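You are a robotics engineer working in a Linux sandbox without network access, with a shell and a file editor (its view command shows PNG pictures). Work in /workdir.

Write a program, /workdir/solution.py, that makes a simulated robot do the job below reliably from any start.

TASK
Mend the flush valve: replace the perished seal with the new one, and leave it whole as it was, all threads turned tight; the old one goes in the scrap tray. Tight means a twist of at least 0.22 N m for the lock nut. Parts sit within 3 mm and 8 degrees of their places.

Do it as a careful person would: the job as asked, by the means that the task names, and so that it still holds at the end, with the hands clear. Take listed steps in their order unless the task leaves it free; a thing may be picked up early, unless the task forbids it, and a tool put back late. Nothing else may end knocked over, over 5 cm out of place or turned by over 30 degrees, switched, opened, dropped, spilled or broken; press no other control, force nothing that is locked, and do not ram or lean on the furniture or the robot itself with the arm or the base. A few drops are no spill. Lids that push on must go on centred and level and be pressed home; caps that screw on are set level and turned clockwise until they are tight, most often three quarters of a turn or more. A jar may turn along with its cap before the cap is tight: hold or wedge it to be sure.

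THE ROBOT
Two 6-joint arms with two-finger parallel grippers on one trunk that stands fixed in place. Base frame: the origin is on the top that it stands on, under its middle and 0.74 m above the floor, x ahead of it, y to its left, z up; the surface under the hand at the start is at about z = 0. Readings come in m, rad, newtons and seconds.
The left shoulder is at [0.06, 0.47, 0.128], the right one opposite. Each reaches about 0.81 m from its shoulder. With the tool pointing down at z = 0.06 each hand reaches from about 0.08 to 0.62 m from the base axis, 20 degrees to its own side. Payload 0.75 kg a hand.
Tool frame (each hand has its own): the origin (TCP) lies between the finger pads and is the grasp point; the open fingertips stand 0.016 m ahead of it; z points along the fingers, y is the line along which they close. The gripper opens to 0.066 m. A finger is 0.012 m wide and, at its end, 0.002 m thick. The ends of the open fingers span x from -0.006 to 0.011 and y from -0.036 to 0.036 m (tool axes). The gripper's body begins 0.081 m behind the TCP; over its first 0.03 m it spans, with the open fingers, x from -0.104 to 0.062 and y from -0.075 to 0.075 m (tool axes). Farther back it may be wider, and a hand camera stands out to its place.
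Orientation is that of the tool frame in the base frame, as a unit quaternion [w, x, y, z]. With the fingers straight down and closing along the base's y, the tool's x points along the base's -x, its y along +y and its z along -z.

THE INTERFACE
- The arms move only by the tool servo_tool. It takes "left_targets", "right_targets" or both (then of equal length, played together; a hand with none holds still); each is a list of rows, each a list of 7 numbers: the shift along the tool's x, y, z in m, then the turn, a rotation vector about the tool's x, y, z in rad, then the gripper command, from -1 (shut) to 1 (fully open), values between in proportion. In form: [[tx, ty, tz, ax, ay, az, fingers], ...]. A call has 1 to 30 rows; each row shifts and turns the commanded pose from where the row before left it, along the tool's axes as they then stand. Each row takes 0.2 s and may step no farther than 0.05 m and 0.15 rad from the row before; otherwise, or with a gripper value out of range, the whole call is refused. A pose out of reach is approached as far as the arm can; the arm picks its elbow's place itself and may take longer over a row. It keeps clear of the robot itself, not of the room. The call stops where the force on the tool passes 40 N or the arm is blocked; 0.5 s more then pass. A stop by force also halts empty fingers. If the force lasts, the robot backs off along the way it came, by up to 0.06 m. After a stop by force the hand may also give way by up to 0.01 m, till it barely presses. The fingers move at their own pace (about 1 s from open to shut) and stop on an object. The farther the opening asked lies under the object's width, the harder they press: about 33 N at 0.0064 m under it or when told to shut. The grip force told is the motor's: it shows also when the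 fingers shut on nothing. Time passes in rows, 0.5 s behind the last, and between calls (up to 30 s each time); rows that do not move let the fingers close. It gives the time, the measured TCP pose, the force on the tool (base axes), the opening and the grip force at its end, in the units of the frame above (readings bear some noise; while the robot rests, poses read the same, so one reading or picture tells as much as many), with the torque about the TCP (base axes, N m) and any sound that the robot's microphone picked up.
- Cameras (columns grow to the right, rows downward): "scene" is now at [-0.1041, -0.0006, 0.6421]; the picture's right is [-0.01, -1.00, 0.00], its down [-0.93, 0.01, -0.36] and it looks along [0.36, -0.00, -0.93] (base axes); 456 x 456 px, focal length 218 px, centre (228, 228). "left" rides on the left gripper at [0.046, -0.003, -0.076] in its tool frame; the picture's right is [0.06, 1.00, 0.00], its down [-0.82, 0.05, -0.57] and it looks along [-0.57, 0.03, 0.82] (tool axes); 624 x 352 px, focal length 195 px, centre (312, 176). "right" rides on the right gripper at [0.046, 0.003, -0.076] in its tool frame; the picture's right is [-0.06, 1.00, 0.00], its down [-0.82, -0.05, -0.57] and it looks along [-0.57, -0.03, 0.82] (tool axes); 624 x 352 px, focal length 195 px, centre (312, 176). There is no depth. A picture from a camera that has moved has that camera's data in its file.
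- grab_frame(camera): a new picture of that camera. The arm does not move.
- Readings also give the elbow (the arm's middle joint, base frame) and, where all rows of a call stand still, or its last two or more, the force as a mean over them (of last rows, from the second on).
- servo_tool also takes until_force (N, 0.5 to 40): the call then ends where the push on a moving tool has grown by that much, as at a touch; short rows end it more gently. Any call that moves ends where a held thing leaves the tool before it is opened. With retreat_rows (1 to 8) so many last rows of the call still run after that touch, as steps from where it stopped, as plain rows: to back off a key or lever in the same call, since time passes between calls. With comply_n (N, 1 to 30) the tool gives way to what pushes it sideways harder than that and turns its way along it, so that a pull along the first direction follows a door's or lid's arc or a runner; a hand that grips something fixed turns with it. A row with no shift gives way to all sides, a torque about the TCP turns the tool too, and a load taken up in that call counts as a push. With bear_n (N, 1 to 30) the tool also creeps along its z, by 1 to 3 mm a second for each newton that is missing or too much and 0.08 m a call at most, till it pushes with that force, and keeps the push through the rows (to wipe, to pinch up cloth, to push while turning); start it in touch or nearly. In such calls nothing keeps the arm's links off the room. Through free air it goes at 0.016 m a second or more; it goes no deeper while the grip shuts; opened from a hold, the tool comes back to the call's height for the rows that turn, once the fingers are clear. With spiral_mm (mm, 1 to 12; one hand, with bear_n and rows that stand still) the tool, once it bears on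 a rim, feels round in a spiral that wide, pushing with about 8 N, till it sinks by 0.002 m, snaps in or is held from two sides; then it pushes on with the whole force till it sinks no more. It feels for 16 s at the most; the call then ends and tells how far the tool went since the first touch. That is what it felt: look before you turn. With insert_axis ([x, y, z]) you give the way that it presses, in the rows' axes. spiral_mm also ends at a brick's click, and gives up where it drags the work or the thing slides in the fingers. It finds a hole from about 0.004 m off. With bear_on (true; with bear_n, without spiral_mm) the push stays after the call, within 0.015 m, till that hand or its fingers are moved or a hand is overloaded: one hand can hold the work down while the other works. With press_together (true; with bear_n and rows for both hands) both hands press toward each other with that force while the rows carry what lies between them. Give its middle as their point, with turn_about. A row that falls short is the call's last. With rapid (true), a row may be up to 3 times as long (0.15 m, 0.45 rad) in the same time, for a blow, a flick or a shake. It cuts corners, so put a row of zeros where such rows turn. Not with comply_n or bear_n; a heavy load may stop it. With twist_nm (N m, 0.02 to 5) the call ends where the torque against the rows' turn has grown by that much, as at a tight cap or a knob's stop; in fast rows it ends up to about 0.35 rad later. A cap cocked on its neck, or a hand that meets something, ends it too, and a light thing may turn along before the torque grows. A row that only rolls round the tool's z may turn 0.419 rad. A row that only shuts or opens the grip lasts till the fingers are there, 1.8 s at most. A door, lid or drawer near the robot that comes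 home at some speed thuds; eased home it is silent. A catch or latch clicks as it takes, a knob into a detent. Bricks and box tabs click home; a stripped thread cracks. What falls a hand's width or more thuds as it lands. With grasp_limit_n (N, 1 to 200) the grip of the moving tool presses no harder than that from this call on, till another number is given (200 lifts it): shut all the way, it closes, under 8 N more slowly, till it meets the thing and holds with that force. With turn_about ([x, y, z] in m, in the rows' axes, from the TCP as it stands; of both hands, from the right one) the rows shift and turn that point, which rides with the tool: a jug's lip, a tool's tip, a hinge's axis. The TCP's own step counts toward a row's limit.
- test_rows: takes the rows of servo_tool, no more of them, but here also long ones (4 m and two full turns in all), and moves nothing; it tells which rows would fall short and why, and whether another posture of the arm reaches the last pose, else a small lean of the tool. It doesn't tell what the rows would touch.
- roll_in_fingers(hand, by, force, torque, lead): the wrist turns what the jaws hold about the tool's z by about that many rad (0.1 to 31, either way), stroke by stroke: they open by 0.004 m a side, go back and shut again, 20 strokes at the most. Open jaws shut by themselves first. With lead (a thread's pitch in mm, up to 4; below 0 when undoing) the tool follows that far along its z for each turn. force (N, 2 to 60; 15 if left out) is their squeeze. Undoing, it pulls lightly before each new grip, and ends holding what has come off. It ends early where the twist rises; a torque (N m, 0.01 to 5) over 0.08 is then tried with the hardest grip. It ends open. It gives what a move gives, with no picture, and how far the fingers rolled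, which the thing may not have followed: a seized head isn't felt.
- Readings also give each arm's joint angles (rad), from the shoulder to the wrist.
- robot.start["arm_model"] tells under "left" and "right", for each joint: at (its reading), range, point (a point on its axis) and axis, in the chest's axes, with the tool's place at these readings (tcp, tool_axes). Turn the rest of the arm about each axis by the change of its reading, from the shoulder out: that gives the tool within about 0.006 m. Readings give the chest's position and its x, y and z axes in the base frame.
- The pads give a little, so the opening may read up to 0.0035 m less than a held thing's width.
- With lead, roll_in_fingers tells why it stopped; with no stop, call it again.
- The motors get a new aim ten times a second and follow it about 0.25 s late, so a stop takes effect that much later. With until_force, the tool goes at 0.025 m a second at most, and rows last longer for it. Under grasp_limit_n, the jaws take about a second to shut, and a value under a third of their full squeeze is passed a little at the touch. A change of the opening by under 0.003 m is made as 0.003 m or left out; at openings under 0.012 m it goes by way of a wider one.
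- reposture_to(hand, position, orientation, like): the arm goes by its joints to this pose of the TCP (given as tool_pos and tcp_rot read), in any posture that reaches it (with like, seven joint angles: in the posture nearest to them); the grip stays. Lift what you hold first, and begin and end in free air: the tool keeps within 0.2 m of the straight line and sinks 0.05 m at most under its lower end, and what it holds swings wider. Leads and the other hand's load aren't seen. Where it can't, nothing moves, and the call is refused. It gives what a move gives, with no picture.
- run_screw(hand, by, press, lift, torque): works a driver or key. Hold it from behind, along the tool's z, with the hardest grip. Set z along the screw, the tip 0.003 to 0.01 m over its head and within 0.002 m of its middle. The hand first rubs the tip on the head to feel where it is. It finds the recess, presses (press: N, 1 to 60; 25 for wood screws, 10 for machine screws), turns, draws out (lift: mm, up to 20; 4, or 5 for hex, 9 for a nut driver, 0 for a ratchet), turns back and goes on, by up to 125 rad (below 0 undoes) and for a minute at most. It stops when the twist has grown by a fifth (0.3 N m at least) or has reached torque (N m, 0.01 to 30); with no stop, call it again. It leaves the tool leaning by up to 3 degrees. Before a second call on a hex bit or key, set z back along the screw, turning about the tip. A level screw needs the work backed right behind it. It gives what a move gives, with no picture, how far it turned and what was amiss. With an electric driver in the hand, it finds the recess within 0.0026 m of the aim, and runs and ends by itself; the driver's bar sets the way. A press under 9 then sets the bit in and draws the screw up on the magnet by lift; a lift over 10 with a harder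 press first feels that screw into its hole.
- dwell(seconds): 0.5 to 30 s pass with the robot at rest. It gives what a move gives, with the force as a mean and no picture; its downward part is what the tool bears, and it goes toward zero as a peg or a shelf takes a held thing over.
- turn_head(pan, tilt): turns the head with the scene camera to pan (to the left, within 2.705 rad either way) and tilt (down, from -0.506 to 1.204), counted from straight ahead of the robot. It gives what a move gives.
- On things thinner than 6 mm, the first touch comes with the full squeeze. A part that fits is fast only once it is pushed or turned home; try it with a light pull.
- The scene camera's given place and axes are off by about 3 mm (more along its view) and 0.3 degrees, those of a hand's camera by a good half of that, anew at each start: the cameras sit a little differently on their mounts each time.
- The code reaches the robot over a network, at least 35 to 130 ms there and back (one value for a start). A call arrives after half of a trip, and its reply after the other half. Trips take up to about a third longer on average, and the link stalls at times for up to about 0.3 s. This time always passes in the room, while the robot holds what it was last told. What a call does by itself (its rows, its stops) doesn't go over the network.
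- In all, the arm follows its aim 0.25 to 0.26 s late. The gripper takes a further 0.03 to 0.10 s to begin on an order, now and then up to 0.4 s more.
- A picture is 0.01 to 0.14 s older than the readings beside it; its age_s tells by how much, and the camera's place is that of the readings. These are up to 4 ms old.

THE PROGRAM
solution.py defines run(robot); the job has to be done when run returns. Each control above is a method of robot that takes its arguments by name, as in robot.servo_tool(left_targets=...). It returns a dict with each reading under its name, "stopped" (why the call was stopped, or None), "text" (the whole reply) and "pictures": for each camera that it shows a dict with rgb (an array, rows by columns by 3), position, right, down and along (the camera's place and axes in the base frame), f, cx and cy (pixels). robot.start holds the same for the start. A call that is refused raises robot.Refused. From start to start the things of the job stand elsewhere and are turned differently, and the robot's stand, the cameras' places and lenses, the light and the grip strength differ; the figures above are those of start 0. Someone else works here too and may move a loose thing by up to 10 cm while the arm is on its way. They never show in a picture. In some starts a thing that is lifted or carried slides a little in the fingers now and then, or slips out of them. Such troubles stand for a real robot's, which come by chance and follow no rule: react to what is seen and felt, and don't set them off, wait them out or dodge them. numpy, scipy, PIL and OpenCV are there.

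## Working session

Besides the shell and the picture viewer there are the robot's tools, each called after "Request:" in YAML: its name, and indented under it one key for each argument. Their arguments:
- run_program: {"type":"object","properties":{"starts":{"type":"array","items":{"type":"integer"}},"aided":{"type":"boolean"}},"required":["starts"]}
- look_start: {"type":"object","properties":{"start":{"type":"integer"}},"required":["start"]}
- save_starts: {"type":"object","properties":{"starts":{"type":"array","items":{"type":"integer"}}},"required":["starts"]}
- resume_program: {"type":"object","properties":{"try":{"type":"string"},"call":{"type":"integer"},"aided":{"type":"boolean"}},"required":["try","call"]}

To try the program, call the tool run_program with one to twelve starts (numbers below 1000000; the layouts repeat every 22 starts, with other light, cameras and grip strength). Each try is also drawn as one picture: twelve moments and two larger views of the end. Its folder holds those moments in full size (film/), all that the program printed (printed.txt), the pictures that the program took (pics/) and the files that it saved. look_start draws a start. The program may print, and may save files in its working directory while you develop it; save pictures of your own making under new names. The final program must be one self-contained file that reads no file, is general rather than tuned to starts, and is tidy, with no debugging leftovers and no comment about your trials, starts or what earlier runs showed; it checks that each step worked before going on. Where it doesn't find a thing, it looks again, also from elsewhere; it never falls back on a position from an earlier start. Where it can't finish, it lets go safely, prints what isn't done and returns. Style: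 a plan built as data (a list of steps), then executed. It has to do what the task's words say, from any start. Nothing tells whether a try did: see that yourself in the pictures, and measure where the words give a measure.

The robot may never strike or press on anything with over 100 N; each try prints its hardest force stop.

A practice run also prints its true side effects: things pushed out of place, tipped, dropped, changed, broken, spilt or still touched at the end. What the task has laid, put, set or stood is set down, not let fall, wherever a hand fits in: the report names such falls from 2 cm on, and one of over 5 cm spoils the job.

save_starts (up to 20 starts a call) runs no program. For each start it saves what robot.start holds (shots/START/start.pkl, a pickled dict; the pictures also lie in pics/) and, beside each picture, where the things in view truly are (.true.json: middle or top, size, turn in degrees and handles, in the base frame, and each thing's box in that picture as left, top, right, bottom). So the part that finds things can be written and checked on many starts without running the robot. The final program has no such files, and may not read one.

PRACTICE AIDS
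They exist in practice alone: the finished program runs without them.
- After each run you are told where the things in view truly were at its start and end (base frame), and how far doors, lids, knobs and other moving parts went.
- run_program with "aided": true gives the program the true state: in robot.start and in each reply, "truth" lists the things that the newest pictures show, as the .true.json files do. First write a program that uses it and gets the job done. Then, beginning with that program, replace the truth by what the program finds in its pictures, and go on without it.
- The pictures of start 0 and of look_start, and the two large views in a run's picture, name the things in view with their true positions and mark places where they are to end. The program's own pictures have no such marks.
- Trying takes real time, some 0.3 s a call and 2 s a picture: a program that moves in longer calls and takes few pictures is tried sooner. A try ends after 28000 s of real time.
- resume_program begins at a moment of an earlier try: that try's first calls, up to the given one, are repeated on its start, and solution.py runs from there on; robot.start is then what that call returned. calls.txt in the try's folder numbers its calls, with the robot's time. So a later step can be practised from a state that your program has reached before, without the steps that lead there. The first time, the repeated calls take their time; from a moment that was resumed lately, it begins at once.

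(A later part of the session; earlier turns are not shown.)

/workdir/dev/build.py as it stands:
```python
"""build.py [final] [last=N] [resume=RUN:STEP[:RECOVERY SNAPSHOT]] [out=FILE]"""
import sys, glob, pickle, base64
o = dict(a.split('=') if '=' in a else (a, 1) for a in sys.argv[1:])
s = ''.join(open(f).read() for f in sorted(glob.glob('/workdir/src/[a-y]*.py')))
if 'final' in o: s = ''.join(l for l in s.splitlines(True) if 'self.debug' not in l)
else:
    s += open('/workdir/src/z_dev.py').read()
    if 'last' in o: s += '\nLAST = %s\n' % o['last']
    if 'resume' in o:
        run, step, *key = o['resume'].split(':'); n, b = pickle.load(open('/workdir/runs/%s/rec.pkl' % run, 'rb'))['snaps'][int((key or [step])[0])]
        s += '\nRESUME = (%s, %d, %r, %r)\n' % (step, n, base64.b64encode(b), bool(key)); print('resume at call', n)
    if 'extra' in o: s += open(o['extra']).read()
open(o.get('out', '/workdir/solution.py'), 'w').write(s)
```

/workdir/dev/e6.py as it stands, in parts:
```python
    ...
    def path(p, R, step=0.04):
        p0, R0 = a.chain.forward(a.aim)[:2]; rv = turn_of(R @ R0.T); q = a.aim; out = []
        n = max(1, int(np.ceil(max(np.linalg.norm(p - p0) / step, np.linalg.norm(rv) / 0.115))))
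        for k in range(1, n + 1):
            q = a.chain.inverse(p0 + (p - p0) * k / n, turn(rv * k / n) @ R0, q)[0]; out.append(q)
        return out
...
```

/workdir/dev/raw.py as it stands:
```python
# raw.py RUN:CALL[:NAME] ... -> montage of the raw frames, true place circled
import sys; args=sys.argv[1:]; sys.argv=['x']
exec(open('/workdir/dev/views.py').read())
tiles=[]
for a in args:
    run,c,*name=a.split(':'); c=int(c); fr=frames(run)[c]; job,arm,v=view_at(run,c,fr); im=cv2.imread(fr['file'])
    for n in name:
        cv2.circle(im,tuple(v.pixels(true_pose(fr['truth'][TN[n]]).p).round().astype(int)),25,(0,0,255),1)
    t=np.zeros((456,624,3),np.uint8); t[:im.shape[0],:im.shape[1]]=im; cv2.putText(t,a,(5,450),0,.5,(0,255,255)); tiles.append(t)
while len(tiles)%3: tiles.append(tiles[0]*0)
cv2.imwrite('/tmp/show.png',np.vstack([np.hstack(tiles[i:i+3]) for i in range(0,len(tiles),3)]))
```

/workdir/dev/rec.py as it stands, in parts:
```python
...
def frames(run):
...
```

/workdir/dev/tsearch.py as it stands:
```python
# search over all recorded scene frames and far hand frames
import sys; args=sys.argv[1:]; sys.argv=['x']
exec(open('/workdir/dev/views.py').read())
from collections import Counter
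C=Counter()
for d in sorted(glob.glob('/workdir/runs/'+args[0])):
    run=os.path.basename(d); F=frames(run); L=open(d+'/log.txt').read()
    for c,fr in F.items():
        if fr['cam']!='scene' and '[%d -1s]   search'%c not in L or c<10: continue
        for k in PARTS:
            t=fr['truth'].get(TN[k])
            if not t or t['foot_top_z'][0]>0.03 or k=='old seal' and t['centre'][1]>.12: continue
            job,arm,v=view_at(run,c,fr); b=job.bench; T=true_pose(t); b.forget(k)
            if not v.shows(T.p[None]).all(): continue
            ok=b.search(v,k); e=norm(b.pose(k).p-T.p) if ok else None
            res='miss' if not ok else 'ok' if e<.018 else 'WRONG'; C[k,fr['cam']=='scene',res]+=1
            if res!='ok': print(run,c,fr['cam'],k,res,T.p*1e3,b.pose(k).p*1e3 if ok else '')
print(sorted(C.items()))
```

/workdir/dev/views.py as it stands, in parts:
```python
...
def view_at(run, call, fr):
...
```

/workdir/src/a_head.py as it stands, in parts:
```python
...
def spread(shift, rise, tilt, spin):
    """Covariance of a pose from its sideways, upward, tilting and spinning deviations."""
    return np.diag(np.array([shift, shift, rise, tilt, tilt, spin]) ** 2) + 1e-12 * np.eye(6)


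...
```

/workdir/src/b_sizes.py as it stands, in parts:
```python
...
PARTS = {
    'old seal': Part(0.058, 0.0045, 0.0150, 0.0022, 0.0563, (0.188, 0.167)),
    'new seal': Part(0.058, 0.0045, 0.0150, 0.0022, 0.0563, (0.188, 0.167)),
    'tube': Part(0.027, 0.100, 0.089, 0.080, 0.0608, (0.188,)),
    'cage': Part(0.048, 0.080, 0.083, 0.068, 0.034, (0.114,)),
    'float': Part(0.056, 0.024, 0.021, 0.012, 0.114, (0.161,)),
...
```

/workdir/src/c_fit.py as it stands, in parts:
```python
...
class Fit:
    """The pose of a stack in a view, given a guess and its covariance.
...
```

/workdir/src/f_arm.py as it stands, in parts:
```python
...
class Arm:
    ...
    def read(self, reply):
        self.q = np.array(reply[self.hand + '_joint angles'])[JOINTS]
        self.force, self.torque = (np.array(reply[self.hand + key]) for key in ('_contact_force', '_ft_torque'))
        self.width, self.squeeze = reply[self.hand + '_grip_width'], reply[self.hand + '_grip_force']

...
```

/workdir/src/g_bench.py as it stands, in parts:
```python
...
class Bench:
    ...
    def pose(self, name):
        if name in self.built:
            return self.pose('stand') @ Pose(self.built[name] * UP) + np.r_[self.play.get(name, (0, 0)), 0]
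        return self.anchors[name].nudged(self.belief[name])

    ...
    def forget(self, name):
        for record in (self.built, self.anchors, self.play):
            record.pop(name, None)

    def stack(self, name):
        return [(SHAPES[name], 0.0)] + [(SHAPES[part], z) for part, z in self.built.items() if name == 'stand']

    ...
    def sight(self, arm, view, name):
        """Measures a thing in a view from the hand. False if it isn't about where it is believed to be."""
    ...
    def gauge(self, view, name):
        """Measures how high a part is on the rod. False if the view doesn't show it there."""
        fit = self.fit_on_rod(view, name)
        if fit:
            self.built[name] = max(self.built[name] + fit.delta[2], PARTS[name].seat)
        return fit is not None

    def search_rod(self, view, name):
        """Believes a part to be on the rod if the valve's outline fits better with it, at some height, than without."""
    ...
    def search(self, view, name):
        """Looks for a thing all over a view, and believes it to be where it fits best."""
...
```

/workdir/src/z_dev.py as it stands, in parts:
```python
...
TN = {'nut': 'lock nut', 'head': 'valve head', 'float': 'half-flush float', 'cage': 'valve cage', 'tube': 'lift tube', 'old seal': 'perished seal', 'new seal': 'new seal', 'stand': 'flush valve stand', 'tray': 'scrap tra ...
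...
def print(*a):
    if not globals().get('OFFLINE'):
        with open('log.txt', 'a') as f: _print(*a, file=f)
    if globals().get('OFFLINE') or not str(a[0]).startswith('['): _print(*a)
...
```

```bash
cd /workdir; export OMP_NUM_THREADS=1 OPENBLAS_NUM_THREADS=1; python3 dev/mock.py 0 slips="{'tube':[0.01,9,0.1],'new seal':[0.05],'old seal':[0.3]}" > /tmp/m0.txt 2>&1 & python3 dev/mock.py 3 > /tmp/m3.txt 2>&1; wait; grep -v '^\[' /tmp/m0.txt; grep -v '^\[' /tmp/m3.txt; n=$(grep -n 'STEP 8' /tmp/m0.txt | head -1 | cut -d: -f1); sed -n "$n,+90p" /tmp/m0.txt | cut -c1-200
```

```text
MOCK: tube fell 13 mm
While trying to take off the tube: the tube slipped out of the fingers.
MOCK: old seal fell 123 mm
While trying to put the old seal in the scrap tray: the old seal slipped out of the fingers.
MOCK: new seal fell 76 mm
While trying to put the old seal in the scrap tray: the old seal slipped out of the fingers.
While trying to put the old seal in the scrap tray: the old seal could not be made out.
While trying to put the old seal in the scrap tray: the old seal could not be made out.
While trying to put the old seal in the scrap tray: the old seal could not be made out.
While trying to put the old seal in the scrap tray: the old seal could not be made out.
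Not done: put the old seal in the scrap tray; put on the new seal; put on the tube; put on the cage; put on the float; put on the head; screw the nut on tight.
RESULT 0 hard 5 t 983 mast 20@3 table 72@8 things 11@6 cage yaw -18 old seal [  -4.8 -133.9    0. ] new seal [158.  121.6 -56.3] tube [ 120.7 -542.9  -60.8] cage [ 285.1 -311.5  -34. ] float [ 244.5 -220.1 -114. ] head [ 250.2 -131.3 -153. ] nut [ 175.1 -131.5 -173. ]
While trying to put on the float: the float does not go down the rod.
While trying to put on the float: the float does not go down the rod.
While trying to put on the float: the float does not go down the rod.
The valve has its new seal and its nut is tight; the old seal is in the scrap tray.
RESULT 3 hard 18 t 605 mast 38@3 table 20@8 things 12@11 cage yaw 1 old seal [-1.   0.5  3. ]
[171 203s] STEP 8 put the old seal in the scrap tray real 17 offsets [  4.4  -2.6   6.8 -37.5  -7.1  -4. ]
[173 212s]   move [  44.4 -151.3  230. ] miss [-1.3  0.8  0.6] F [ 0.  0. -3.] 
[174 212s]   sight stand True ov0.96 sh0.78 su1 n557 moved [-0.4  0.5  0.5] [  37.  -151.4    0.2] y-0 t0.1 T(35 -150 0 y0 t0)
[175 213s]   move [  44.5 -150.8  212.6] miss [ 1.2 -0.6  0.5] F [ 0.  0. -3.] 
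[176 213s]   sight stand True ov0.96 sh0.77 su1 n547 moved [-0.1 -0.1 -0.1] [  37.  -151.4    0.2] y-0 t0.1 T(35 -150 0 y0 t0)
[177 214s]   move [  44.4 -150.8  142.6] miss [ 1.  -0.4 -0.1] F [ 0.  0. -3.] 
[178 214s]   sight stand True ov0.95 sh0.75 su1 n512 moved [-0.1 -0.2 -0.4] [  36.9 -151.7    0.2] y-0 t0.1 T(35 -150 0 y0 t0)
[179 215s]   move [  44.3 -151.1   82.6] miss [-0.2 -0.1  0. ] F [ 0.  0. -3.] 
[180 215s]   sight stand True ov0.98 sh0.78 su2 n384 moved [-0.3 -0.1  0. ] [  36.8 -151.7    0.2] y-0 t0.1 T(35 -150 0 y0 t0)
[181 216s]   move [  44.4 -151.    62.6] miss [-0.3 -0.3 -1. ] F [ 0.  0. -3.] 
[182 216s]   sight stand True ov0.99 sh0.81 su1 n353 moved [0.  0.1 0.1] [  36.8 -151.6    0.2] y-0 t0.1 T(35 -150 0 y0 t0)
[182 216s]   settle 0 calls [-0.3 -0.4 -1.1] -> [-0.3 -0.4 -1.1] lean [-4.3  3.1 -3.2]
[183 217s]   take old seal tilt 42 w 0.056 gf 33 F [ 0.  0. -3.] T [0. 0. 0.]
[184 219s]   move [  43.7 -151.    81.9] miss [-0.2  0.   0. ] F [ 0.  0. -3.] foot 76.7
[185 219s]   load old seal ov0.97 sh0.67 su0 n65 grip [1.4 0.  9. ] [38.  -0.2] [  36.5 -151.5   76.2] y-0 t0.7 T(35 -150 77 y0 t0)
[185 219s]   sight stand True ov1.00 sh0.91 su0 n206 moved [-0.1  0.  -0.1] [  36.6 -151.6    0.2] y-0 t0.1 T(35 -150 0 y0 t0)
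[186 221s]   move [  43.6 -151.   122.1] miss [0.2 0.5 0.5] F [ 0.  0. -3.] foot 117.0
[187 221s]   load old seal ov0.96 sh0.67 su0 n67 grip [1.7 0.  8.7] [38.6 -0.2] [  36.7 -151.   117.3] y-0 t0.3 T(35 -149 117 y0 t0)
[187 221s]   sight stand True ov0.98 sh0.88 su1 n165 moved [-0.  -0.  -0.3] [  36.6 -151.5    0.1] y-0 t0.1 T(35 -150 0 y0 t0)
[188 223s]   move [  43.5 -150.9  163.1] miss [ 0.1 -0.7 -0.3] F [ 0.  0. -3.] foot 157.4
[189 223s]   load old seal ov0.93 sh0.69 su2 n81 grip [1.5 0.2 8.8] [38.1  0.2] [  36.6 -151.9  157.2] y-0 t0.6 T(35 -151 157 y0 t0)
[189 223s]   sight stand True ov1.00 sh0.96 su0 n120 moved [0.  0.  0.2] [  36.6 -151.5    0.1] y-0 t0.1 T(35 -150 0 y0 t0)
[190 225s]   move [  43.4 -151.   202.7] miss [ 0.6  0.6 -0.3] F [ 0.  0. -3.] foot 196.9
[191 225s]   load old seal ov1.00 sh0.79 su0 n88 grip [1.6 0.1 8.8] [38.5 -0.1] [  37.  -150.8  196.9] y-0 t0.1 T(35 -150 197 y0 t0)
[191 225s]   sight stand True ov1.00 sh0.98 su0 n117 moved [-0.   0.1  0.1] [  36.6 -151.5    0.1] y-0 t0.1 T(35 -150 0 y0 t0)
[192 226s]   move [  43.4 -150.9  215.6] miss [-0.1 -0.4 -0.2] F [ 0.  0. -3.] foot 210.0
[193 226s]   load old seal ov1.00 sh0.79 su0 n88 grip [1.6 0.1 8.8] [38.5 -0.1] [  36.3 -151.7  210. ] y-0 t0.1 T(35 -150 210 y0 t0)
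MOCK: old seal fell 123 mm
[196 228s] STOPPED the held thing left the tool
While trying to put the old seal in the scrap tray: the old seal slipped out of the fingers.
[196 228s] RECOVER old seal snapshot 101
[199 234s]   move [  36.4 -151.3  233.1] miss [-0.4  0.3  0. ] F [ 0.  0. -3.] 
[200 234s]   sight stand True ov0.95 sh0.74 su1 n466 moved [ 0.4 -0.4  0. ] [  36.8 -151.5    0.1] y-0 t0.1 T(35 -150 0 y0 t0)
[200 234s]   search_rod old seal None T(168 -67 0 y-14 t0)
[201 238s]   move [ 300. -423.  320.] miss [ 0.2 -0.6 -0.1] F [ 0.  0. -3.] 
[203 238s]   search old seal False  T(168 -67 0 y-14 t0)
[205 238s]   search old seal False  T(168 -67 0 y-14 t0)
[207 238s]   search old seal False  T(168 -67 0 y-14 t0)
[208 240s]   move [ 300. -350.  260.] miss [ 0.1  0.9 -0.1] F [ 0.  0. -3.] 
[209 240s]   search old seal True [170.1 -69.3   0. ] y-0 t0.0 T(168 -67 0 y-14 t0)
[210 245s]   move [170.1 -69.3  74.5] miss [ 0.2 -0.3 -0.4] F [ 0.  0. -3.] 
[211 245s]   search old seal True [170. -69.   0.] y0 t0.0 T(168 -67 0 y-14 t0)
[212 250s]   move [ 300. -423.  320.] miss [-0.4 -0.6  0.1] F [ 0.  0. -3.] 
[214 258s]   move [165.1 -70.   60. ] miss [-4.1  0.2  3.9] F [ 0.  0. -3.] 
[215 258s]   sight old seal True ov1.00 sh1.00 su16 n105 moved [13.   3.2 24. ] [173.6 -68.9   0. ] y1 t0.0 T(168 -67 0 y-14 t0)
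[216 260s]   move [169.2 -71.1  60. ] miss [ 2.1  0.1 -0.1] F [ 0.  0. -3.] 
[217 260s]   sight old seal True ov1.00 sh0.98 su5 n105 moved [ 0.5  0.4 -0.3] [173.8 -69.3   0. ] y1 t0.0 T(168 -67 0 y-14 t0)
[218 261s]   move [169.4 -71.6  40. ] miss [-1.1 -0.4  0.9] F [ 0.  0. -3.] 
[219 261s]   sight old seal True ov1.00 sh0.98 su3 n105 moved [-0.3  0.2 -0.1] [173.7 -69.8   0. ] y1 t0.1 T(168 -67 0 y-14 t0)
[220 262s]   move [169.2 -72.1  15. ] miss [-0.5  1.5 -0.5] F [ 0.  0. -3.] 
[221 263s]   move* [168.8 -70.6  13. ] miss [ 0.1 -0.6  0.6] F [ 0.  0. -3.] 
[222 264s]   take old seal tilt 0 w 0.056 gf 33 F [ 0.  0. -3.] T [0. 0. 0.]
[223 265s]   move [169.  -71.6  43.6] miss [ 0.3 -1.4  1.7] F [ 0.  0. -3.] foot 31.8
[224 265s]   load old seal ov1.00 sh0.97 su1 n91 grip [ 5.3  0.  13.4] [-0.1  0.3] [174.1 -70.8  32. ] y1 t0.1 T(168 -67 0 y-14 t0)
MOCK: new seal fell 76 mm
[225 266s] STOPPED the held thing left the tool
While trying to put the old seal in the scrap tray: the old seal slipped out of the fingers.
[225 266s] RECOVER old seal snapshot 102
[228 269s]   move [169.9 -74.3 130. ] miss [ 0.1 -0.1  1.5] F [ 0.  0. -3.] 
[230 276s]   move [300. 423. 320.] miss [-0.2 -0.1  0.6] F [ 0.  0. -3.] 
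[231 281s]   move [  36.6 -151.3  233.1] miss [-0.4 -0.   0.9] F [ 0.  0. -3.] 
[232 281s]   sight stand True ov0.96 sh0.74 su0 n469 moved [ 0.3 -0.1  0.2] [  36.9 -151.5    0.1] y-0 t0.1 T(35 -150 0 y0 t0)
[232 281s]   search_rod old seal None T(168 -67 0 y-14 t0)
[233 286s]   move [ 300. -423.  320.] miss [ 0.2 -0.5 -0.2] F [ 0.  0. -3.] 
[235 286s]   search old seal False  T(168 -67 0 y-14 t0)
[237 286s]   search old seal False  T(168 -67 0 y-14 t0)
[239 286s]   search old seal True [167.3 -66.6   0. ] y-0 t0.0 T(168 -67 0 y-14 t0)
[240 291s]   move [167.3 -66.6  74.5] miss [1.3 0.5 0.6] F [ 0.  0. -3.] 
[241 291s]   search old seal True [170. -69.   0.] y0 t0.0 T(168 -67 0 y-14 t0)
[242 296s]   move [ 300. -423.  320.] miss [-0.4 -0.1 -0.2] F [ 0.  0. -3.] 
[244 304s]   move [165.1 -70.   60. ] miss [-1.5  0.4 -0.2] F [ 0.  0. -3.] 
[245 304s]   sight old seal False ov0.17 sh0.15 su1 n104 moved [0. 0. 0.] [170. -69.   0.] y0 t0.0 T(168 -67 0 y-14 t0)
[245 304s]   search old seal False  T(168 -67 0 y-14 t0)
[247 312s]   move [300. 423. 320.] miss [0.4 0.4 0.1] F [ 0.  0. -3.] 
[249 312s]   search old seal False  T(168 -67 0 y-14 t0)
[251 312s]   search old seal False  T(168 -67 0 y-14 t0)
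[253 312s]   search old seal False  T(168 -67 0 y-14 t0)
[254 314s]   move [ 300. -350.  260.] miss [-0.2  0.8  0.2] F [ 0.  0. -3.] 
[255 314s]   search old seal True [170.5 -69.1   0. ] y0 t0.0 T(168 -67 0 y-14 t0)
[256 318s]   move [170.5 -69.1  74.5] miss [ 0.8 -0.4 -0.5] F [ 0.  0. -3.] 
[257 318s]   search old seal True [170.  -68.8   0. ] y0 t0.0 T(168 -67 0 y-14 t0)
[258 324s]   move [ 300. -423.  320.] miss [ 0.6 -0.5 -0.4] F [ 0.  0. -3.] 
[260 332s]   move [165.1 -69.8  60. ] miss [-1.  -0.3 -0.2] F [ 0.  0. -3.] 
[261 332s]   sight old seal False ov0.15 sh0.14 su0 n104 moved [0. 0. 0.] [170.  -68.8   0. ] y0 t0.0 T(168 -67 0 y-14 t0)
[261 332s]   search old seal False  T(168 -67 0 y-14 t0)
[263 339s]   move [300. 423. 320.] miss [ 0.5 -0.1 -0.4] F [ 0.  0. -3.] 
[265 339s]   search old seal False  T(168 -67 0 y-14 t0)
[267 339s]   search old seal False  T(168 -67 0 y-14 t0)
[269 339s]   search old seal False  T(168 -67 0 y-14 t0)
[270 341s]   move [ 300. -350.  260.] miss [-0.9  0.5  0.8] F [ 0.  0. -3.] 
[271 341s]   search old seal True [170.6 -69.9   0. ] y0 t0.0 T(168 -67 0 y-14 t0)
```

```bash
cd /workdir; n=$(grep -n 'STEP 12' /tmp/m3.txt | head -1 | cut -d: -f1); sed -n "$n,+75p" /tmp/m3.txt | cut -c1-170
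```

```text
[283 330s] STEP 12 put on the float real 20 offsets [-11.3  -4.7   2.1  99.8   1.3 -13. ]
[284 334s]   move [ 274.2 -364.9   66. ] miss [-2.4 -1.8 -1.3] F [ 0.  0. -3.] 
[285 334s]   sight float True ov1.00 sh1.00 su0 n125 moved [-0.   0.2 -0.1] [ 274.2 -364.8   -0. ] y1 t0.0 T(276 -365 0 y0 t0)
[286 335s]   move [ 274.2 -364.8   46. ] miss [-0.8  0.2  0.5] F [ 0.  0. -3.] 
[287 335s]   sight float True ov1.00 sh1.00 su1 n125 moved [-0.2 -0.1 -0.1] [ 274.2 -364.8   -0. ] y1 t0.0 T(276 -365 0 y0 t0)
[288 336s]   move [ 274.2 -364.8   21. ] miss [-1.3 -0.4 -0. ] F [ 0.  0. -3.] 
[289 336s]   sight float True ov1.00 sh1.00 su0 n121 moved [ 0.1 -0.   0.1] [ 274.2 -364.8   -0. ] y1 t0.0 T(276 -365 0 y0 t0)
[290 337s]   settle 1 calls [-1.4 -0.4 -0.1] -> [ 0.2  0.4 -0.1] lean [ 3.9 -7.   1.7]
[291 338s]   take float tilt 0 w 0.054 gf 33 F [ 0.  0. -3.] T [0. 0. 0.]
[292 339s]   move [ 274.3 -364.2   50.8] miss [1.  0.5 0.1] F [ 0.  0. -3.] foot 30.1
[293 339s]   load float ov1.00 sh1.00 su0 n105 grip [ 0.6  0.1 20.8] [-0.4 -0.2] [ 275.1 -364.1   30.1] y1 t0.1 T(277 -365 30 y0 t0)
[294 344s]   move [ 108.9 -113.4  230.9] miss [-0.1  4.4  0.4] F [ 0.  0. -3.] foot 210.5
[295 344s]   load float ov1.00 sh0.95 su0 n105 grip [ 0.6  0.1 20.8] [-0.4 -0.2] [ 108.4 -109.2  210.5] y0 t0.4 T(110 -109 210 y0 t0)
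[295 344s]   sight stand True ov0.84 sh0.76 su0 n407 moved [0.1 0.2 0.1] [  83.4 -151.2    0.1] y0 t0.1 T(85 -150 0 y0 t0)
[296 345s]   move [  83.7 -150.5  231. ] miss [1.4 0.1 0.7] F [ 0.  0. -3.] foot 210.8
[297 347s]   move [  83.7 -150.7  187. ] miss [-0.6 -0.1  0. ] F [ 0.  0. -3.] foot 166.2
[298 347s]   load float ov1.00 sh0.97 su0 n105 grip [ 0.6  0.1 20.8] [-0.4 -0.2] [  82.9 -151.1  166.2] y0 t0.3 T(85 -150 166 y0 t0)
[298 347s]   settle 0 calls [-0.6 -0.1  1.1] -> [-0.6 -0.1  1.1] lean [0. 0. 0.]
[299 348s]   move* [  83.7 -150.7  174.5] miss [-0.2 -0.7  7.2] F [ 0.   0.  20.4] foot 160.8
[300 349s]   move* [  85.  -150.3  174.5] miss [-0.1 -1.2  7.1] F [ 0.   0.  20.9] foot 160.8
[301 351s]   move* [  83.  -149.   174.5] miss [-1.3 -0.8  7.3] F [ 0.   0.  19.4] foot 160.9
[302 353s]   move* [  84.6 -150.9  174.5] miss [-0.4 -0.2  7.1] F [ 0.   0.  18.4] foot 160.7
[303 354s]   move* [  85.1 -149.1  174.5] miss [-0.1 -0.6  7. ] F [ 0.   0.  18.6] foot 160.6
[304 356s]   move* [  83.  -150.3  174.5] miss [-0.9  0.2  7.4] F [ 0.  0. 17.] foot 161.1
[305 357s]   move* [  86.7 -150.6  174.5] miss [-0.7 -1.7  7.2] F [ 0.   0.  17.5] foot 160.9
[306 359s]   move* [  83.  -148.3  174.5] miss [-1.5 -0.6  7. ] F [ 0.   0.  17.6] foot 160.6
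[307 361s]   move* [  85.3 -152.1  174.5] miss [-0.3 -0.3  7.3] F [ 0.   0.  16.6] foot 160.9
[308 362s]   move* [  86.1 -148.5  174.5] miss [ 0.2 -0.2  7.3] F [ 0.   0.  17.6] foot 161.0
[309 364s]   move* [  82.2 -150.8  174.5] miss [-1.2 -0.6  7. ] F [ 0.   0.  18.3] foot 160.6
[310 365s]   move* [  86.7 -151.5  174.5] miss [-0.2 -1.   7.3] F [ 0.   0.  21.3] foot 160.9
[311 367s]   move* [  84.  -147.8  174.4] miss [-0.8 -0.6  7.3] F [ 0.   0.  17.8] foot 160.9
[312 369s]   move* [  83.8 -152.   174.4] miss [-0.5 -0.4  7. ] F [ 0.  0. 19.] foot 160.7
[313 370s]   move* [  86.8 -149.5  174.4] miss [-0.5 -0.6  7.5] F [ 0.   0.  18.4] foot 161.1
While trying to put on the float: the float does not go down the rod.
[313 370s] RECOVER float snapshot 100
[314 370s]   load float ov1.00 sh0.96 su0 n105 grip [ 0.6  0.1 20.8] [-0.3 -0.2] [  85.6 -150.3  161.1] y3 t1.5 T(87 -149 161 y2 t1)
[316 372s]   move [  84.2 -150.7  202. ] miss [0.8 0.3 0.7] F [ 0.  0. -3.] foot 181.9
[317 372s]   load float ov0.99 sh0.96 su0 n105 grip [ 0.6  0.1 20.8] [-0.4 -0.2] [  84.2 -150.7  181.9] y3 t1.6 T(86 -150 182 y2 t1)
[318 373s]   move [  84.2 -150.7  230.9] miss [-0.8 -0.1  0. ] F [ 0.  0. -3.] foot 210.1
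[319 373s]   load float ov1.00 sh0.97 su0 n105 grip [ 0.6  0.1 20.8] [-0.4 -0.2] [  82.6 -151.1  210.1] y3 t1.6 T(84 -150 210 y2 t1)
[320 375s]   move [ 109.  -113.3  231. ] miss [ 0.5  0.2 -0.7] F [ 0.  0. -3.] foot 209.5
[321 375s]   load float ov1.00 sh0.94 su0 n105 grip [ 0.6  0.1 20.8] [-0.3 -0.2] [ 109.1 -113.6  209.5] y0 t0.1 T(111 -113 209 y0 t0)
[321 375s]   sight stand True ov0.87 sh0.79 su0 n411 moved [0.  0.1 0.3] [  83.4 -151.2    0.2] y0 t0.1 T(85 -150 0 y0 t0)
[322 376s]   move [  83.7 -150.5  231. ] miss [-0.5  0.5 -0.8] F [ 0.  0. -3.] foot 209.4
[323 378s]   move [  83.7 -150.5  187. ] miss [-0.6 -0.5  0.8] F [ 0.  0. -3.] foot 166.9
[324 378s]   load float ov1.00 sh0.97 su0 n105 grip [ 0.6  0.1 20.8] [-0.3 -0.2] [  82.9 -151.4  166.9] y1 t0.2 T(84 -151 167 y0 t0)
[325 378s]   settle 1 calls [-0.6 -0.4  1.7] -> [ 0.3 -0.   1.8] lean [ 1.7 -4.1  0.6]
[326 380s]   move* [  83.6 -150.6  174.5] miss [ 0.  -1.4  7. ] F [ 0.  0. 17.] foot 160.7
[327 381s]   move* [  84.8 -149.9  174.5] miss [-0. -1.  7.] F [ 0.   0.  17.6] foot 160.6
[328 383s]   move* [  82.7 -148.9  174.5] miss [-1.2  0.2  6.8] F [ 0.  0. 17.] foot 160.5
[329 385s]   move* [  84.4 -151.5  174.5] miss [-0.4 -0.9  7.1] F [ 0.   0.  18.4] foot 160.7
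[330 386s]   move* [  84.9 -149.   174.5] miss [-0.5 -0.5  6.9] F [ 0.   0.  16.4] foot 160.6
[331 388s]   move* [  83.  -150.3  174.5] miss [-1.5 -0.8  7.1] F [ 0.   0.  17.5] foot 160.7
[332 389s]   move* [  86.9 -150.   174.5] miss [-0.  -0.4  7. ] F [ 0.   0.  17.7] foot 160.7
[333 391s]   move* [  82.6 -148.7  174.5] miss [-1.4 -0.8  6.9] F [ 0.   0.  18.3] foot 160.6
[334 392s]   move* [  84.9 -152.2  174.5] miss [-0.9 -0.7  7.2] F [ 0.   0.  16.8] foot 160.9
[335 394s]   move* [  86.  -148.2  174.5] miss [-0.6 -0.4  7.2] F [ 0.   0.  18.6] foot 160.8
[336 396s]   move* [  82.4 -150.5  174.5] miss [-0.9 -1.2  7.1] F [ 0.   0.  18.4] foot 160.8
[337 397s]   move* [  86.5 -151.   174.5] miss [-0.6  0.1  7.4] F [ 0.   0.  18.5] foot 161.0
[338 399s]   move* [  84.  -148.2  174.5] miss [-1.3 -0.8  6.9] F [ 0.   0.  16.7] foot 160.6
[339 400s]   move* [  83.9 -152.1  174.5] miss [-0.5  0.3  6.9] F [ 0.   0.  16.8] foot 160.6
[340 402s]   move* [  86.7 -149.9  174.5] miss [-0.3 -0.7  7.1] F [ 0.   0.  18.2] foot 160.8
While trying to put on the float: the float does not go down the rod.
[340 402s] RECOVER float snapshot 101
[341 402s]   load float ov1.00 sh0.96 su0 n105 grip [ 0.6  0.1 20.8] [-0.3 -0.2] [  85.9 -150.7  160.8] y4 t1.0 T(87 -150 161 y3 t0)
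[343 404s]   move [  83.9 -150.8  201.8] miss [-0.6 -0.2  0.9] F [ 0.  0. -3.] foot 181.9
[344 404s]   load float ov1.00 sh0.97 su0 n105 grip [ 0.6  0.1 20.8] [-0.4 -0.2] [  82.8 -151.1  181.9] y4 t1.1 T(84 -150 182 y3 t1)
[345 405s]   move [  83.9 -150.8  231. ] miss [ 0.4  0.7 -0.4] F [ 0.  0. -3.] foot 209.8
[346 405s]   load float ov1.00 sh0.97 su0 n105 grip [ 0.6  0.1 20.8] [-0.4 -0.2] [  83.8 -150.2  209.8] y4 t1.1 T(85 -149 210 y3 t1)
[347 407s]   move [ 109.  -113.3  231. ] miss [ 0.4  0.4 -0.5] F [ 0.  0. -3.] foot 209.6
[348 407s]   load float ov1.00 sh0.95 su0 n105 grip [ 0.6  0.1 20.8] [-0.4 -0.2] [ 109.1 -113.3  209.6] y0 t0.1 T(111 -113 210 y0 t0)
[348 407s]   sight stand True ov0.87 sh0.79 su0 n409 moved [ 0.   0.1 -0.1] [  83.4 -151.1    0.2] y0 t0.1 T(85 -150 0 y0 t0)
[349 408s]   move [  83.7 -150.4  231. ] miss [ 1.  -0.2  0.5] F [ 0.  0. -3.] foot 210.6
[350 409s]   move [  83.7 -150.5  187. ] miss [-1.4 -1.2  1. ] F [ 0.  0. -3.] foot 167.1
[351 409s]   load float ov1.00 sh0.96 su0 n105 grip [ 0.6  0.1 20.8] [-0.3 -0.2] [  82.1 -152.   167.1] y0 t0.1 T(83 -151 167 y0 t0)
[352 410s]   move [  83.7 -150.4  186. ] miss [-0.7  1.1  0.1] F [ 0.  0. -3.] foot 165.2
```

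```bash
cd /workdir; export OMP_NUM_THREADS=1 OPENBLAS_NUM_THREADS=1; cat dev/rec.py; (time python3 dev/ts.py > /tmp/ts.txt 2>&1) 2>&1 | grep real & (time python3 dev/tsearch.py '01[34]_*' > /tmp/tsearch.txt 2>&1) 2>&1 | grep real; wait; cut -c1-190 /tmp/ts.txt | awk '{print}' | grep -v "z24" | head; grep -c z24 /tmp/ts.txt; grep -c FAIL /tmp/ts.txt; cat /tmp/tsearch.txt
```

```text
# recorded runs: frames with camera data and truth
import pickle, glob, json, sys, os, time, zlib
for f in sorted(glob.glob('/workdir/src/[a-y]*.py')): exec(open(f).read())
np.set_printoptions(precision=2, suppress=True, linewidth=220)
TN = {'nut': 'lock nut', 'head': 'valve head', 'float': 'half-flush float', 'cage': 'valve cage', 'tube': 'lift tube', 'old seal': 'perished seal', 'new seal': 'new seal', 'stand': 'flush valve stand', 'tray': 'scrap tray'}
def frames(run):
    d = pickle.load(open('/workdir/runs/%s/rec.pkl' % run, 'rb'))
    files = [f for f in sorted(glob.glob('/workdir/runs/%s/pics/*.png' % run)) if not os.path.basename(f).startswith('000')]
    grabs = [(i + 1, kw['camera'], r) for i, (n, kw, r) in enumerate(d['log']) if n == 'grab_frame']
    out = {}
    for (call, cam, r), f in zip(grabs, files):
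        assert cam in f, (call, cam, f)
        out[call] = dict(cam=cam, file=f, pic=r['pictures'][cam], truth={t['name']: t for t in r.get('truth') or [] if 'centre' in t}, reply=r)
    return out
def picture(fr): return dict(fr['pic'], rgb=cv2.imread(fr['file'])[..., ::-1].copy())
real	5m32.079s
Still running in the background as job /tmp/bash_jobs.1000/2db51fb8ea40 (pid 6616).
```

```bash
cd /workdir; cat > dev/trod.py <<'EOF'
# search_rod on the recorded views down the rod
import sys,re; args=sys.argv[1:]; sys.argv=['x']
exec(open('/workdir/dev/views.py').read())
from collections import Counter
C=Counter(); ORDER=['nut','head','float','cage','tube','old seal']
for d in sorted(glob.glob('/workdir/runs/'+args[0])):
    run=os.path.basename(d); F=frames(run); L=open(d+'/log.txt').read()
    for step,k in zip(range(3,9),ORDER):
        m=re.search(r'STEP %d .*?\[(\d+) -1s\]   sight stand True'%step,L,re.S)
        if not m: continue
        c=int(m[1])
        for name,there in [(k,True)]+([(ORDER[step-4],False)] if step>3 else [])+([('new seal',False)] if step==8 else []):
            job,arm,v=view_at(run,c,F[c]); b=job.bench
            if name=='new seal': continue
            b.forget(name); ok=b.sight(arm,v,'stand')
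            if not ok: print(run,c,name,'stand not seen without it'); C[name,there,'no stand']+=1; continue
            t=time.time(); b.search_rod(v,name); got=b.built.get(name)
            res='ok' if (got is not None)==there and (not there or abs(got-PARTS[name].seat)<.0025) else 'WRONG'
            C[name,there,res]+=1
            if res!='ok': print(run,c,name,there,got,'%.1fs'%(time.time()-t))
print(sorted(C.items()))
EOF
export OMP_NUM_THREADS=1 OPENBLAS_NUM_THREADS=1; time python3 dev/trod.py '014_*'; cat /tmp/bash_jobs.1000/2db51fb8ea40/stdout | tail -30
```

```text
014_start105 162 tube True 0.06451056663235266 1.3s
014_start107 121 float True 0.11666668251874146 0.7s
014_start107 144 cage True 0.03700824176904628 1.0s
014_start108 166 tube True 0.06404747087708446 1.4s
014_start109 5 nut stand not seen without it
014_start110 111 float True 0.11684544953409014 0.7s
014_start111 131 cage True 0.040941751772820174 0.9s
014_start120 101 head True 0.15633410687399257 0.6s
014_start120 121 float True 0.11715227262330068 0.7s
014_start120 162 tube True 0.06510210849773929 1.3s
[(('cage', False, 'ok'), 11), (('cage', True, 'WRONG'), 2), (('cage', True, 'ok'), 9), (('float', False, 'ok'), 11), (('float', True, 'WRONG'), 3), (('float', True, 'ok'), 9), (('head', False, 'ok'), 12), (('head', True, 'WRONG'), 1), (('head', True, 'ok'), 11), (('nut', False, 'ok'), 12), (('nut', True, 'no stand'), 1), (('nut', True, 'ok'), 11), (('old seal', True, 'ok'), 11), (('tube', False, 'ok'), 11), (('tube', True, 'WRONG'), 3), (('tube', True, 'ok'), 8)]
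014_start107 205 scene head WRONG [ 314. -282.    0.] [ 313.74 -267.88   16.79]
014_start107 380 right head miss [ 314. -282.    0.] 
014_start107 402 right head miss [ 314. -282.    0.] 
014_start107 424 right head miss [ 314. -282.    0.] 
014_start107 431 left cage WRONG [ 399. -303.    0.] [ 400.74 -282.12   21.91]
014_start107 446 right head miss [ 314. -282.    0.] 
014_start107 453 left cage WRONG [ 399. -303.    0.] [ 399.28 -277.75   32.94]
014_start107 468 right head miss [ 314. -282.    0.] 
014_start107 468 right nut WRONG [ 246. -317.    0.] [ 326.71 -545.45   18.01]
014_start107 475 left cage WRONG [ 399. -303.    0.] [ 402.59 -281.95   23.61]
014_start108 207 scene tube WRONG [ 378. -314.    0.] [ 521.27 -248.57   18.01]
014_start108 207 scene float WRONG [ 340. -230.    0.] [ 341.56 -198.85   19.53]
014_start109 207 scene tube WRONG [ 407. -377.    0.] [ 556.22 -602.31   33.4 ]
014_start109 207 scene cage WRONG [ 418. -277.    0.] [ 501.77 -376.62   35.18]
014_start110 195 scene tube WRONG [ 348. -562.    0.] [ 431.19 -389.68   10.84]
014_start110 195 scene float WRONG [ 279. -374.    0.] [ 272.16 -379.05   17.96]
014_start110 195 scene head WRONG [ 287. -287.    0.] [ 296.75 -323.89   25.53]
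014_start110 195 scene nut WRONG [ 212. -284.    0.] [ 193.15 -286.88   14.58]
014_start111 194 scene tube WRONG [ 354. -553.    0.] [ 420.5  -292.73    9.88]
014_start111 194 scene head miss [ 284. -279.    0.] 
014_start111 194 scene nut WRONG [ 209. -280.    0.] [ 201.77 -262.02   14.97]
014_start113 186 scene float WRONG [ 275. -358.    0.] [ 257.72 -386.39   25.29]
014_start113 186 scene head miss [ 305. -278.    0.] 
014_start113 186 scene nut WRONG [ 230. -291.    0.] [ 348.22 -155.59   18.5 ]
014_start120 203 scene tube WRONG [ 379. -366.    0.] [ 557.8  -584.65   26.84]
014_start120 203 scene cage WRONG [ 423. -278.    0.] [ 502.5  -375.42   28.73]
014_start99 196 scene tube WRONG [ 359. -325.    0.] [ 443.21 -401.97    9.43]
014_start99 196 scene head miss [ 284. -282.    0.] 
014_start99 196 scene nut WRONG [ 207. -281.    0.] [ 231.99 -563.12    0.  ]
[(('cage', False, 'WRONG'), 3), (('cage', False, 'ok'), 16), (('cage', True, 'WRONG'), 9), (('cage', True, 'miss'), 1), (('cage', True, 'ok'), 44), (('float', False, 'ok'), 38), (('float', True, 'WRONG'), 15), (('float', True, 'miss'), 1), (('float', True, 'ok'), 41), (('head', False, 'miss'), 7), (('head', False, 'ok'), 27), (('head', True, 'WRONG'), 3), (('head', True, 'miss'), 15), (('head', True, 'ok'), 56), (('new seal', False, 'ok'), 22), (('new seal', True, 'ok'), 56), (('nut', False, 'WRONG'), 3), (('nut', False, 'ok'), 34), (('nut', True, 'WRONG'), 19), (('nut', True, 'ok'), 54), (('old seal', False, 'ok'), 2), (('old seal', True, 'ok'), 9), (('tube', False, 'miss'), 1), (('tube', False, 'ok'), 7), (('tube', True, 'WRONG'), 13), (('tube', True, 'ok'), 26)]
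real	1m32.905s
user	1m30.790s
sys	0m1.430s
```

```bash
cd /workdir; grep -v z24 /tmp/ts.txt | cut -c1-190| head; grep -c z24 /tmp/ts.txt; grep -c FAIL /tmp/ts.txt; wc -l /tmp/ts.txt /tmp/tsearch.txt; head -62 /tmp/tsearch.txt
```

```text
40
0
   40 /tmp/ts.txt
   91 /tmp/tsearch.txt
  131 total
013_start11 176 scene float WRONG [ 232. -363.    0.] [ 226.19 -354.85   24.09]
013_start11 176 scene head miss [ 254. -280.    0.] 
013_start13 187 scene tube WRONG [ 396. -280.    0.] [132.6  571.54   2.67]
013_start14 177 scene float WRONG [ 229. -369.    0.] [ 218.49 -358.83   22.61]
013_start14 177 scene head miss [ 254. -285.    0.] 
013_start14 177 scene nut WRONG [ 177. -293.    0.] [193.83 563.17  15.16]
013_start14 308 scene nut WRONG [ 177. -293.    0.] [ 168.98 -283.5    13.63]
013_start15 232 scene cage WRONG [ 349. -282.    0.] [ 346.45 -322.67   21.9 ]
013_start15 232 scene float WRONG [ 241. -364.    0.] [ 246.92 -360.28   18.89]
013_start15 232 scene head miss [ 253. -280.    0.] 
013_start15 232 scene nut WRONG [ 177. -289.    0.] [201.68 575.23  14.49]
013_start16 196 scene float WRONG [ 233. -368.    0.] [ 233.85 -367.76   26.11]
013_start16 196 scene head miss [ 258. -283.    0.] 
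013_start16 196 scene nut WRONG [ 183. -290.    0.] [190.11 562.38   9.64]
013_start16 334 scene nut WRONG [ 183. -290.    0.] [ 172.52 -280.87   13.67]
013_start2 184 scene float miss [ 233. -371.    0.] 
013_start2 184 scene head miss [ 252. -287.    0.] 
013_start2 184 scene nut WRONG [ 175. -295.    0.] [ 212.07 -284.33   18.75]
013_start2 200 scene cage WRONG [ 333. -340.    0.] [ 254.22 -309.62   21.9 ]
013_start2 224 scene tube WRONG [ 299. -436.    0.] [ 326.72 -366.91   28.88]
013_start2 229 right tube miss [ 299. -436.    0.] 
013_start2 236 scene tube WRONG [ 299. -436.    0.] [ 344.28 -385.04   17.23]
013_start2 241 right head miss [ 252. -287.    0.] 
013_start2 241 right nut WRONG [ 175. -295.    0.] [ 231.65 -544.96   22.73]
013_start2 264 scene tube WRONG [ 299. -436.    0.] [ 97.87 618.77  28.68]
013_start2 269 right head miss [ 252. -287.    0.] 
013_start2 269 right nut WRONG [ 175. -295.    0.] [ 234.12 -544.95   21.79]
013_start20 193 scene cage WRONG [ 380. -231.    0.] [ 499.88 -277.14   39.12]
013_start20 193 scene float WRONG [ 278. -242.    0.] [ 273.49 -243.35   22.34]
013_start4 177 scene float WRONG [ 229. -364.    0.] [ 228.92 -351.38   22.67]
013_start4 177 scene head miss [ 252. -281.    0.] 
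013_start4 177 scene nut WRONG [ 176. -293.    0.] [ 146.26 -626.57   14.06]
013_start5 198 scene float WRONG [ 238. -363.    0.] [ 234.36 -360.03   24.12]
013_start5 198 scene head miss [ 259. -277.    0.] 
013_start5 198 scene nut WRONG [ 183. -286.    0.] [195.86 557.47  13.75]
013_start6 201 scene cage WRONG [ 345. -283.    0.] [ 341.21 -332.62   17.8 ]
013_start6 201 scene float WRONG [ 229. -367.    0.] [ 225.63 -353.2    24.16]
013_start6 201 scene head miss [ 249. -282.    0.] 
013_start6 201 scene nut WRONG [ 173. -294.    0.] [ 195.91 -279.97   11.76]
013_start8 187 scene float WRONG [ 224. -365.    0.] [ 227.29 -364.82   26.77]
013_start8 187 scene head miss [ 250. -282.    0.] 
013_start8 187 scene nut WRONG [ 173. -293.    0.] [ 204.06 -289.6    15.55]
013_start8 195 scene nut WRONG [ 173. -293.    0.] [415.06 -10.61  13.2 ]
013_start8 203 scene cage miss [ 325. -342.    0.] 
013_start8 203 scene nut WRONG [ 173. -293.    0.] [ 162.83 -287.19   14.31]
013_start8 262 scene nut WRONG [ 173. -293.    0.] [ 163.51 -284.84   13.99]
013_start9 184 scene cage WRONG [ 352. -282.    0.] [ 349.29 -353.01   45.64]
013_start9 184 scene float WRONG [ 246. -371.    0.] [ 223.64 -369.58   22.81]
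013_start9 184 scene head miss [ 257. -282.    0.] 
013_start9 184 scene nut WRONG [ 181. -289.    0.] [ 193.02 -257.19   15.98]
014_start103 193 scene float WRONG [ 280. -361.    0.] [ 317.87 -348.7    28.45]
014_start103 193 scene head miss [ 290. -276.    0.] 
014_start105 202 scene tube WRONG [ 375. -386.    0.] [ 538.24 -595.38   24.74]
014_start105 202 scene cage WRONG [ 416. -294.    0.] [ 493.42 -370.25   26.39]
014_start105 202 scene head WRONG [ 323. -284.    0.] [ 318.86 -266.57   19.51]
014_start105 202 scene nut WRONG [ 262. -256.    0.] [ 309.7  -554.21   20.3 ]
014_start106 189 scene tube WRONG [ 353. -554.    0.] [ 442.   -406.38    9.99]
014_start106 189 scene float WRONG [ 278. -371.    0.] [ 277.81 -373.08   22.83]
014_start106 189 scene head miss [ 285. -283.    0.] 
014_start107 205 scene tube WRONG [ 399. -383.    0.] [ 549.64 -613.91   31.09]
014_start107 205 scene cage WRONG [ 410. -282.    0.] [ 490.75 -360.72   42.38]
014_start107 205 scene head WRONG [ 314. -282.    0.] [ 313.74 -267.88   16.79]
```

```bash
cd /workdir; cat > /tmp/t1.py <<'EOF'
import sys,re; args=sys.argv[1:]; sys.argv=['x']
exec(open('/workdir/dev/views.py').read())
for run,c,name in [('014_start105',162,'tube'),('014_start107',121,'float'),('014_start107',144,'cage'),('014_start111',131,'cage'),('014_start120',101,'head'),('014_start120',162,'tube'),('014_start107',343,'cage')]:
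    F=frames(run); job,arm,v=view_at(run,c,F[c]); b=job.bench; b.forget(name); print(run,c,name,b.sight(arm,v,'stand'), F[c]['truth'].get(TN[name],{}).get('foot_top_z'),F[c]['truth'].get(TN[name],{}).get('centre'), list(b.built))
    ev=lambda: Fit(v, b.stack('stand'), b.pose('stand'), spread(0.001, 0.001, 0.003, 0.01)).evidence
    print('  without %.0f'%ev()); part=PARTS[name]; out=[]
    for h in np.arange(part.seat, part.gates[0] + 0.001, 0.003):
        b.built[name]=h
        if b.gauge(v,name): out.append('%.0f>%.1f:%.0f'%(h*1e3,b.built[name]*1e3,ev()))
    print('  ',*out)
EOF
export OMP_NUM_THREADS=1 OPENBLAS_NUM_THREADS=1; python3 /tmp/t1.py; python3 dev/raw.py 014_start107:343 014_start107:468:nut 014_start107:431:cage 014_start107:380:head 013_start2:241:nut 013_start2:229:tube
```

```text
014_start105 162 tube True [0.061, 0.161] [0.135, -0.15, 0.111] ['old seal']
  without 86
   61>61.3:166 64>62.2:164 67>63.0:166 70>63.8:166 73>64.5:167 76>65.2:161 79>79.9:106 82>80.8:106 85>81.8:99 88>82.5:98 91>83.3:96 94>84.2:93
014_start107 121 float True [0.114, 0.138] [0.135, -0.15, 0.126] ['old seal', 'tube', 'cage']
  without 84
   114>114.4:158 117>115.0:162 120>115.5:163 123>116.1:161 126>116.7:165 129>117.2:164
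014_start107 144 cage True [0.034, 0.114] [0.135, -0.15, 0.074] ['old seal', 'tube']
  without 70
   34>34.4:176 37>35.2:177 40>35.8:179 43>36.4:176 46>37.0:179 49>37.4:179 52>47.2:132
014_start111 131 cage True [0.034, 0.114] [0.034, -0.151, 0.074] ['old seal', 'tube']
  without 31
   34>34.9:128 37>36.0:122 40>37.0:120 43>38.9:123 46>40.2:127 49>40.9:129 52>41.7:129
014_start120 101 head True [0.153, 0.173] [0.135, -0.15, 0.163] ['old seal', 'tube', 'cage', 'float']
  without 28
   153>155.1:138 156>155.4:139 159>155.7:138 162>156.1:138 165>156.3:140
014_start120 162 tube True [0.061, 0.161] [0.135, -0.15, 0.111] ['old seal']
  without 98
   61>61.7:177 64>62.7:179 67>63.5:175 70>64.3:178 73>65.1:181 76>69.5:152 79>79.8:112 82>80.6:117 85>81.6:116 88>82.5:108 91>83.4:110
014_start107 343 cage True [0.0, 0.08] [0.399, -0.303, 0.04] ['new seal', 'tube']
  without 167
   34>34.0:54 37>34.0:54
```

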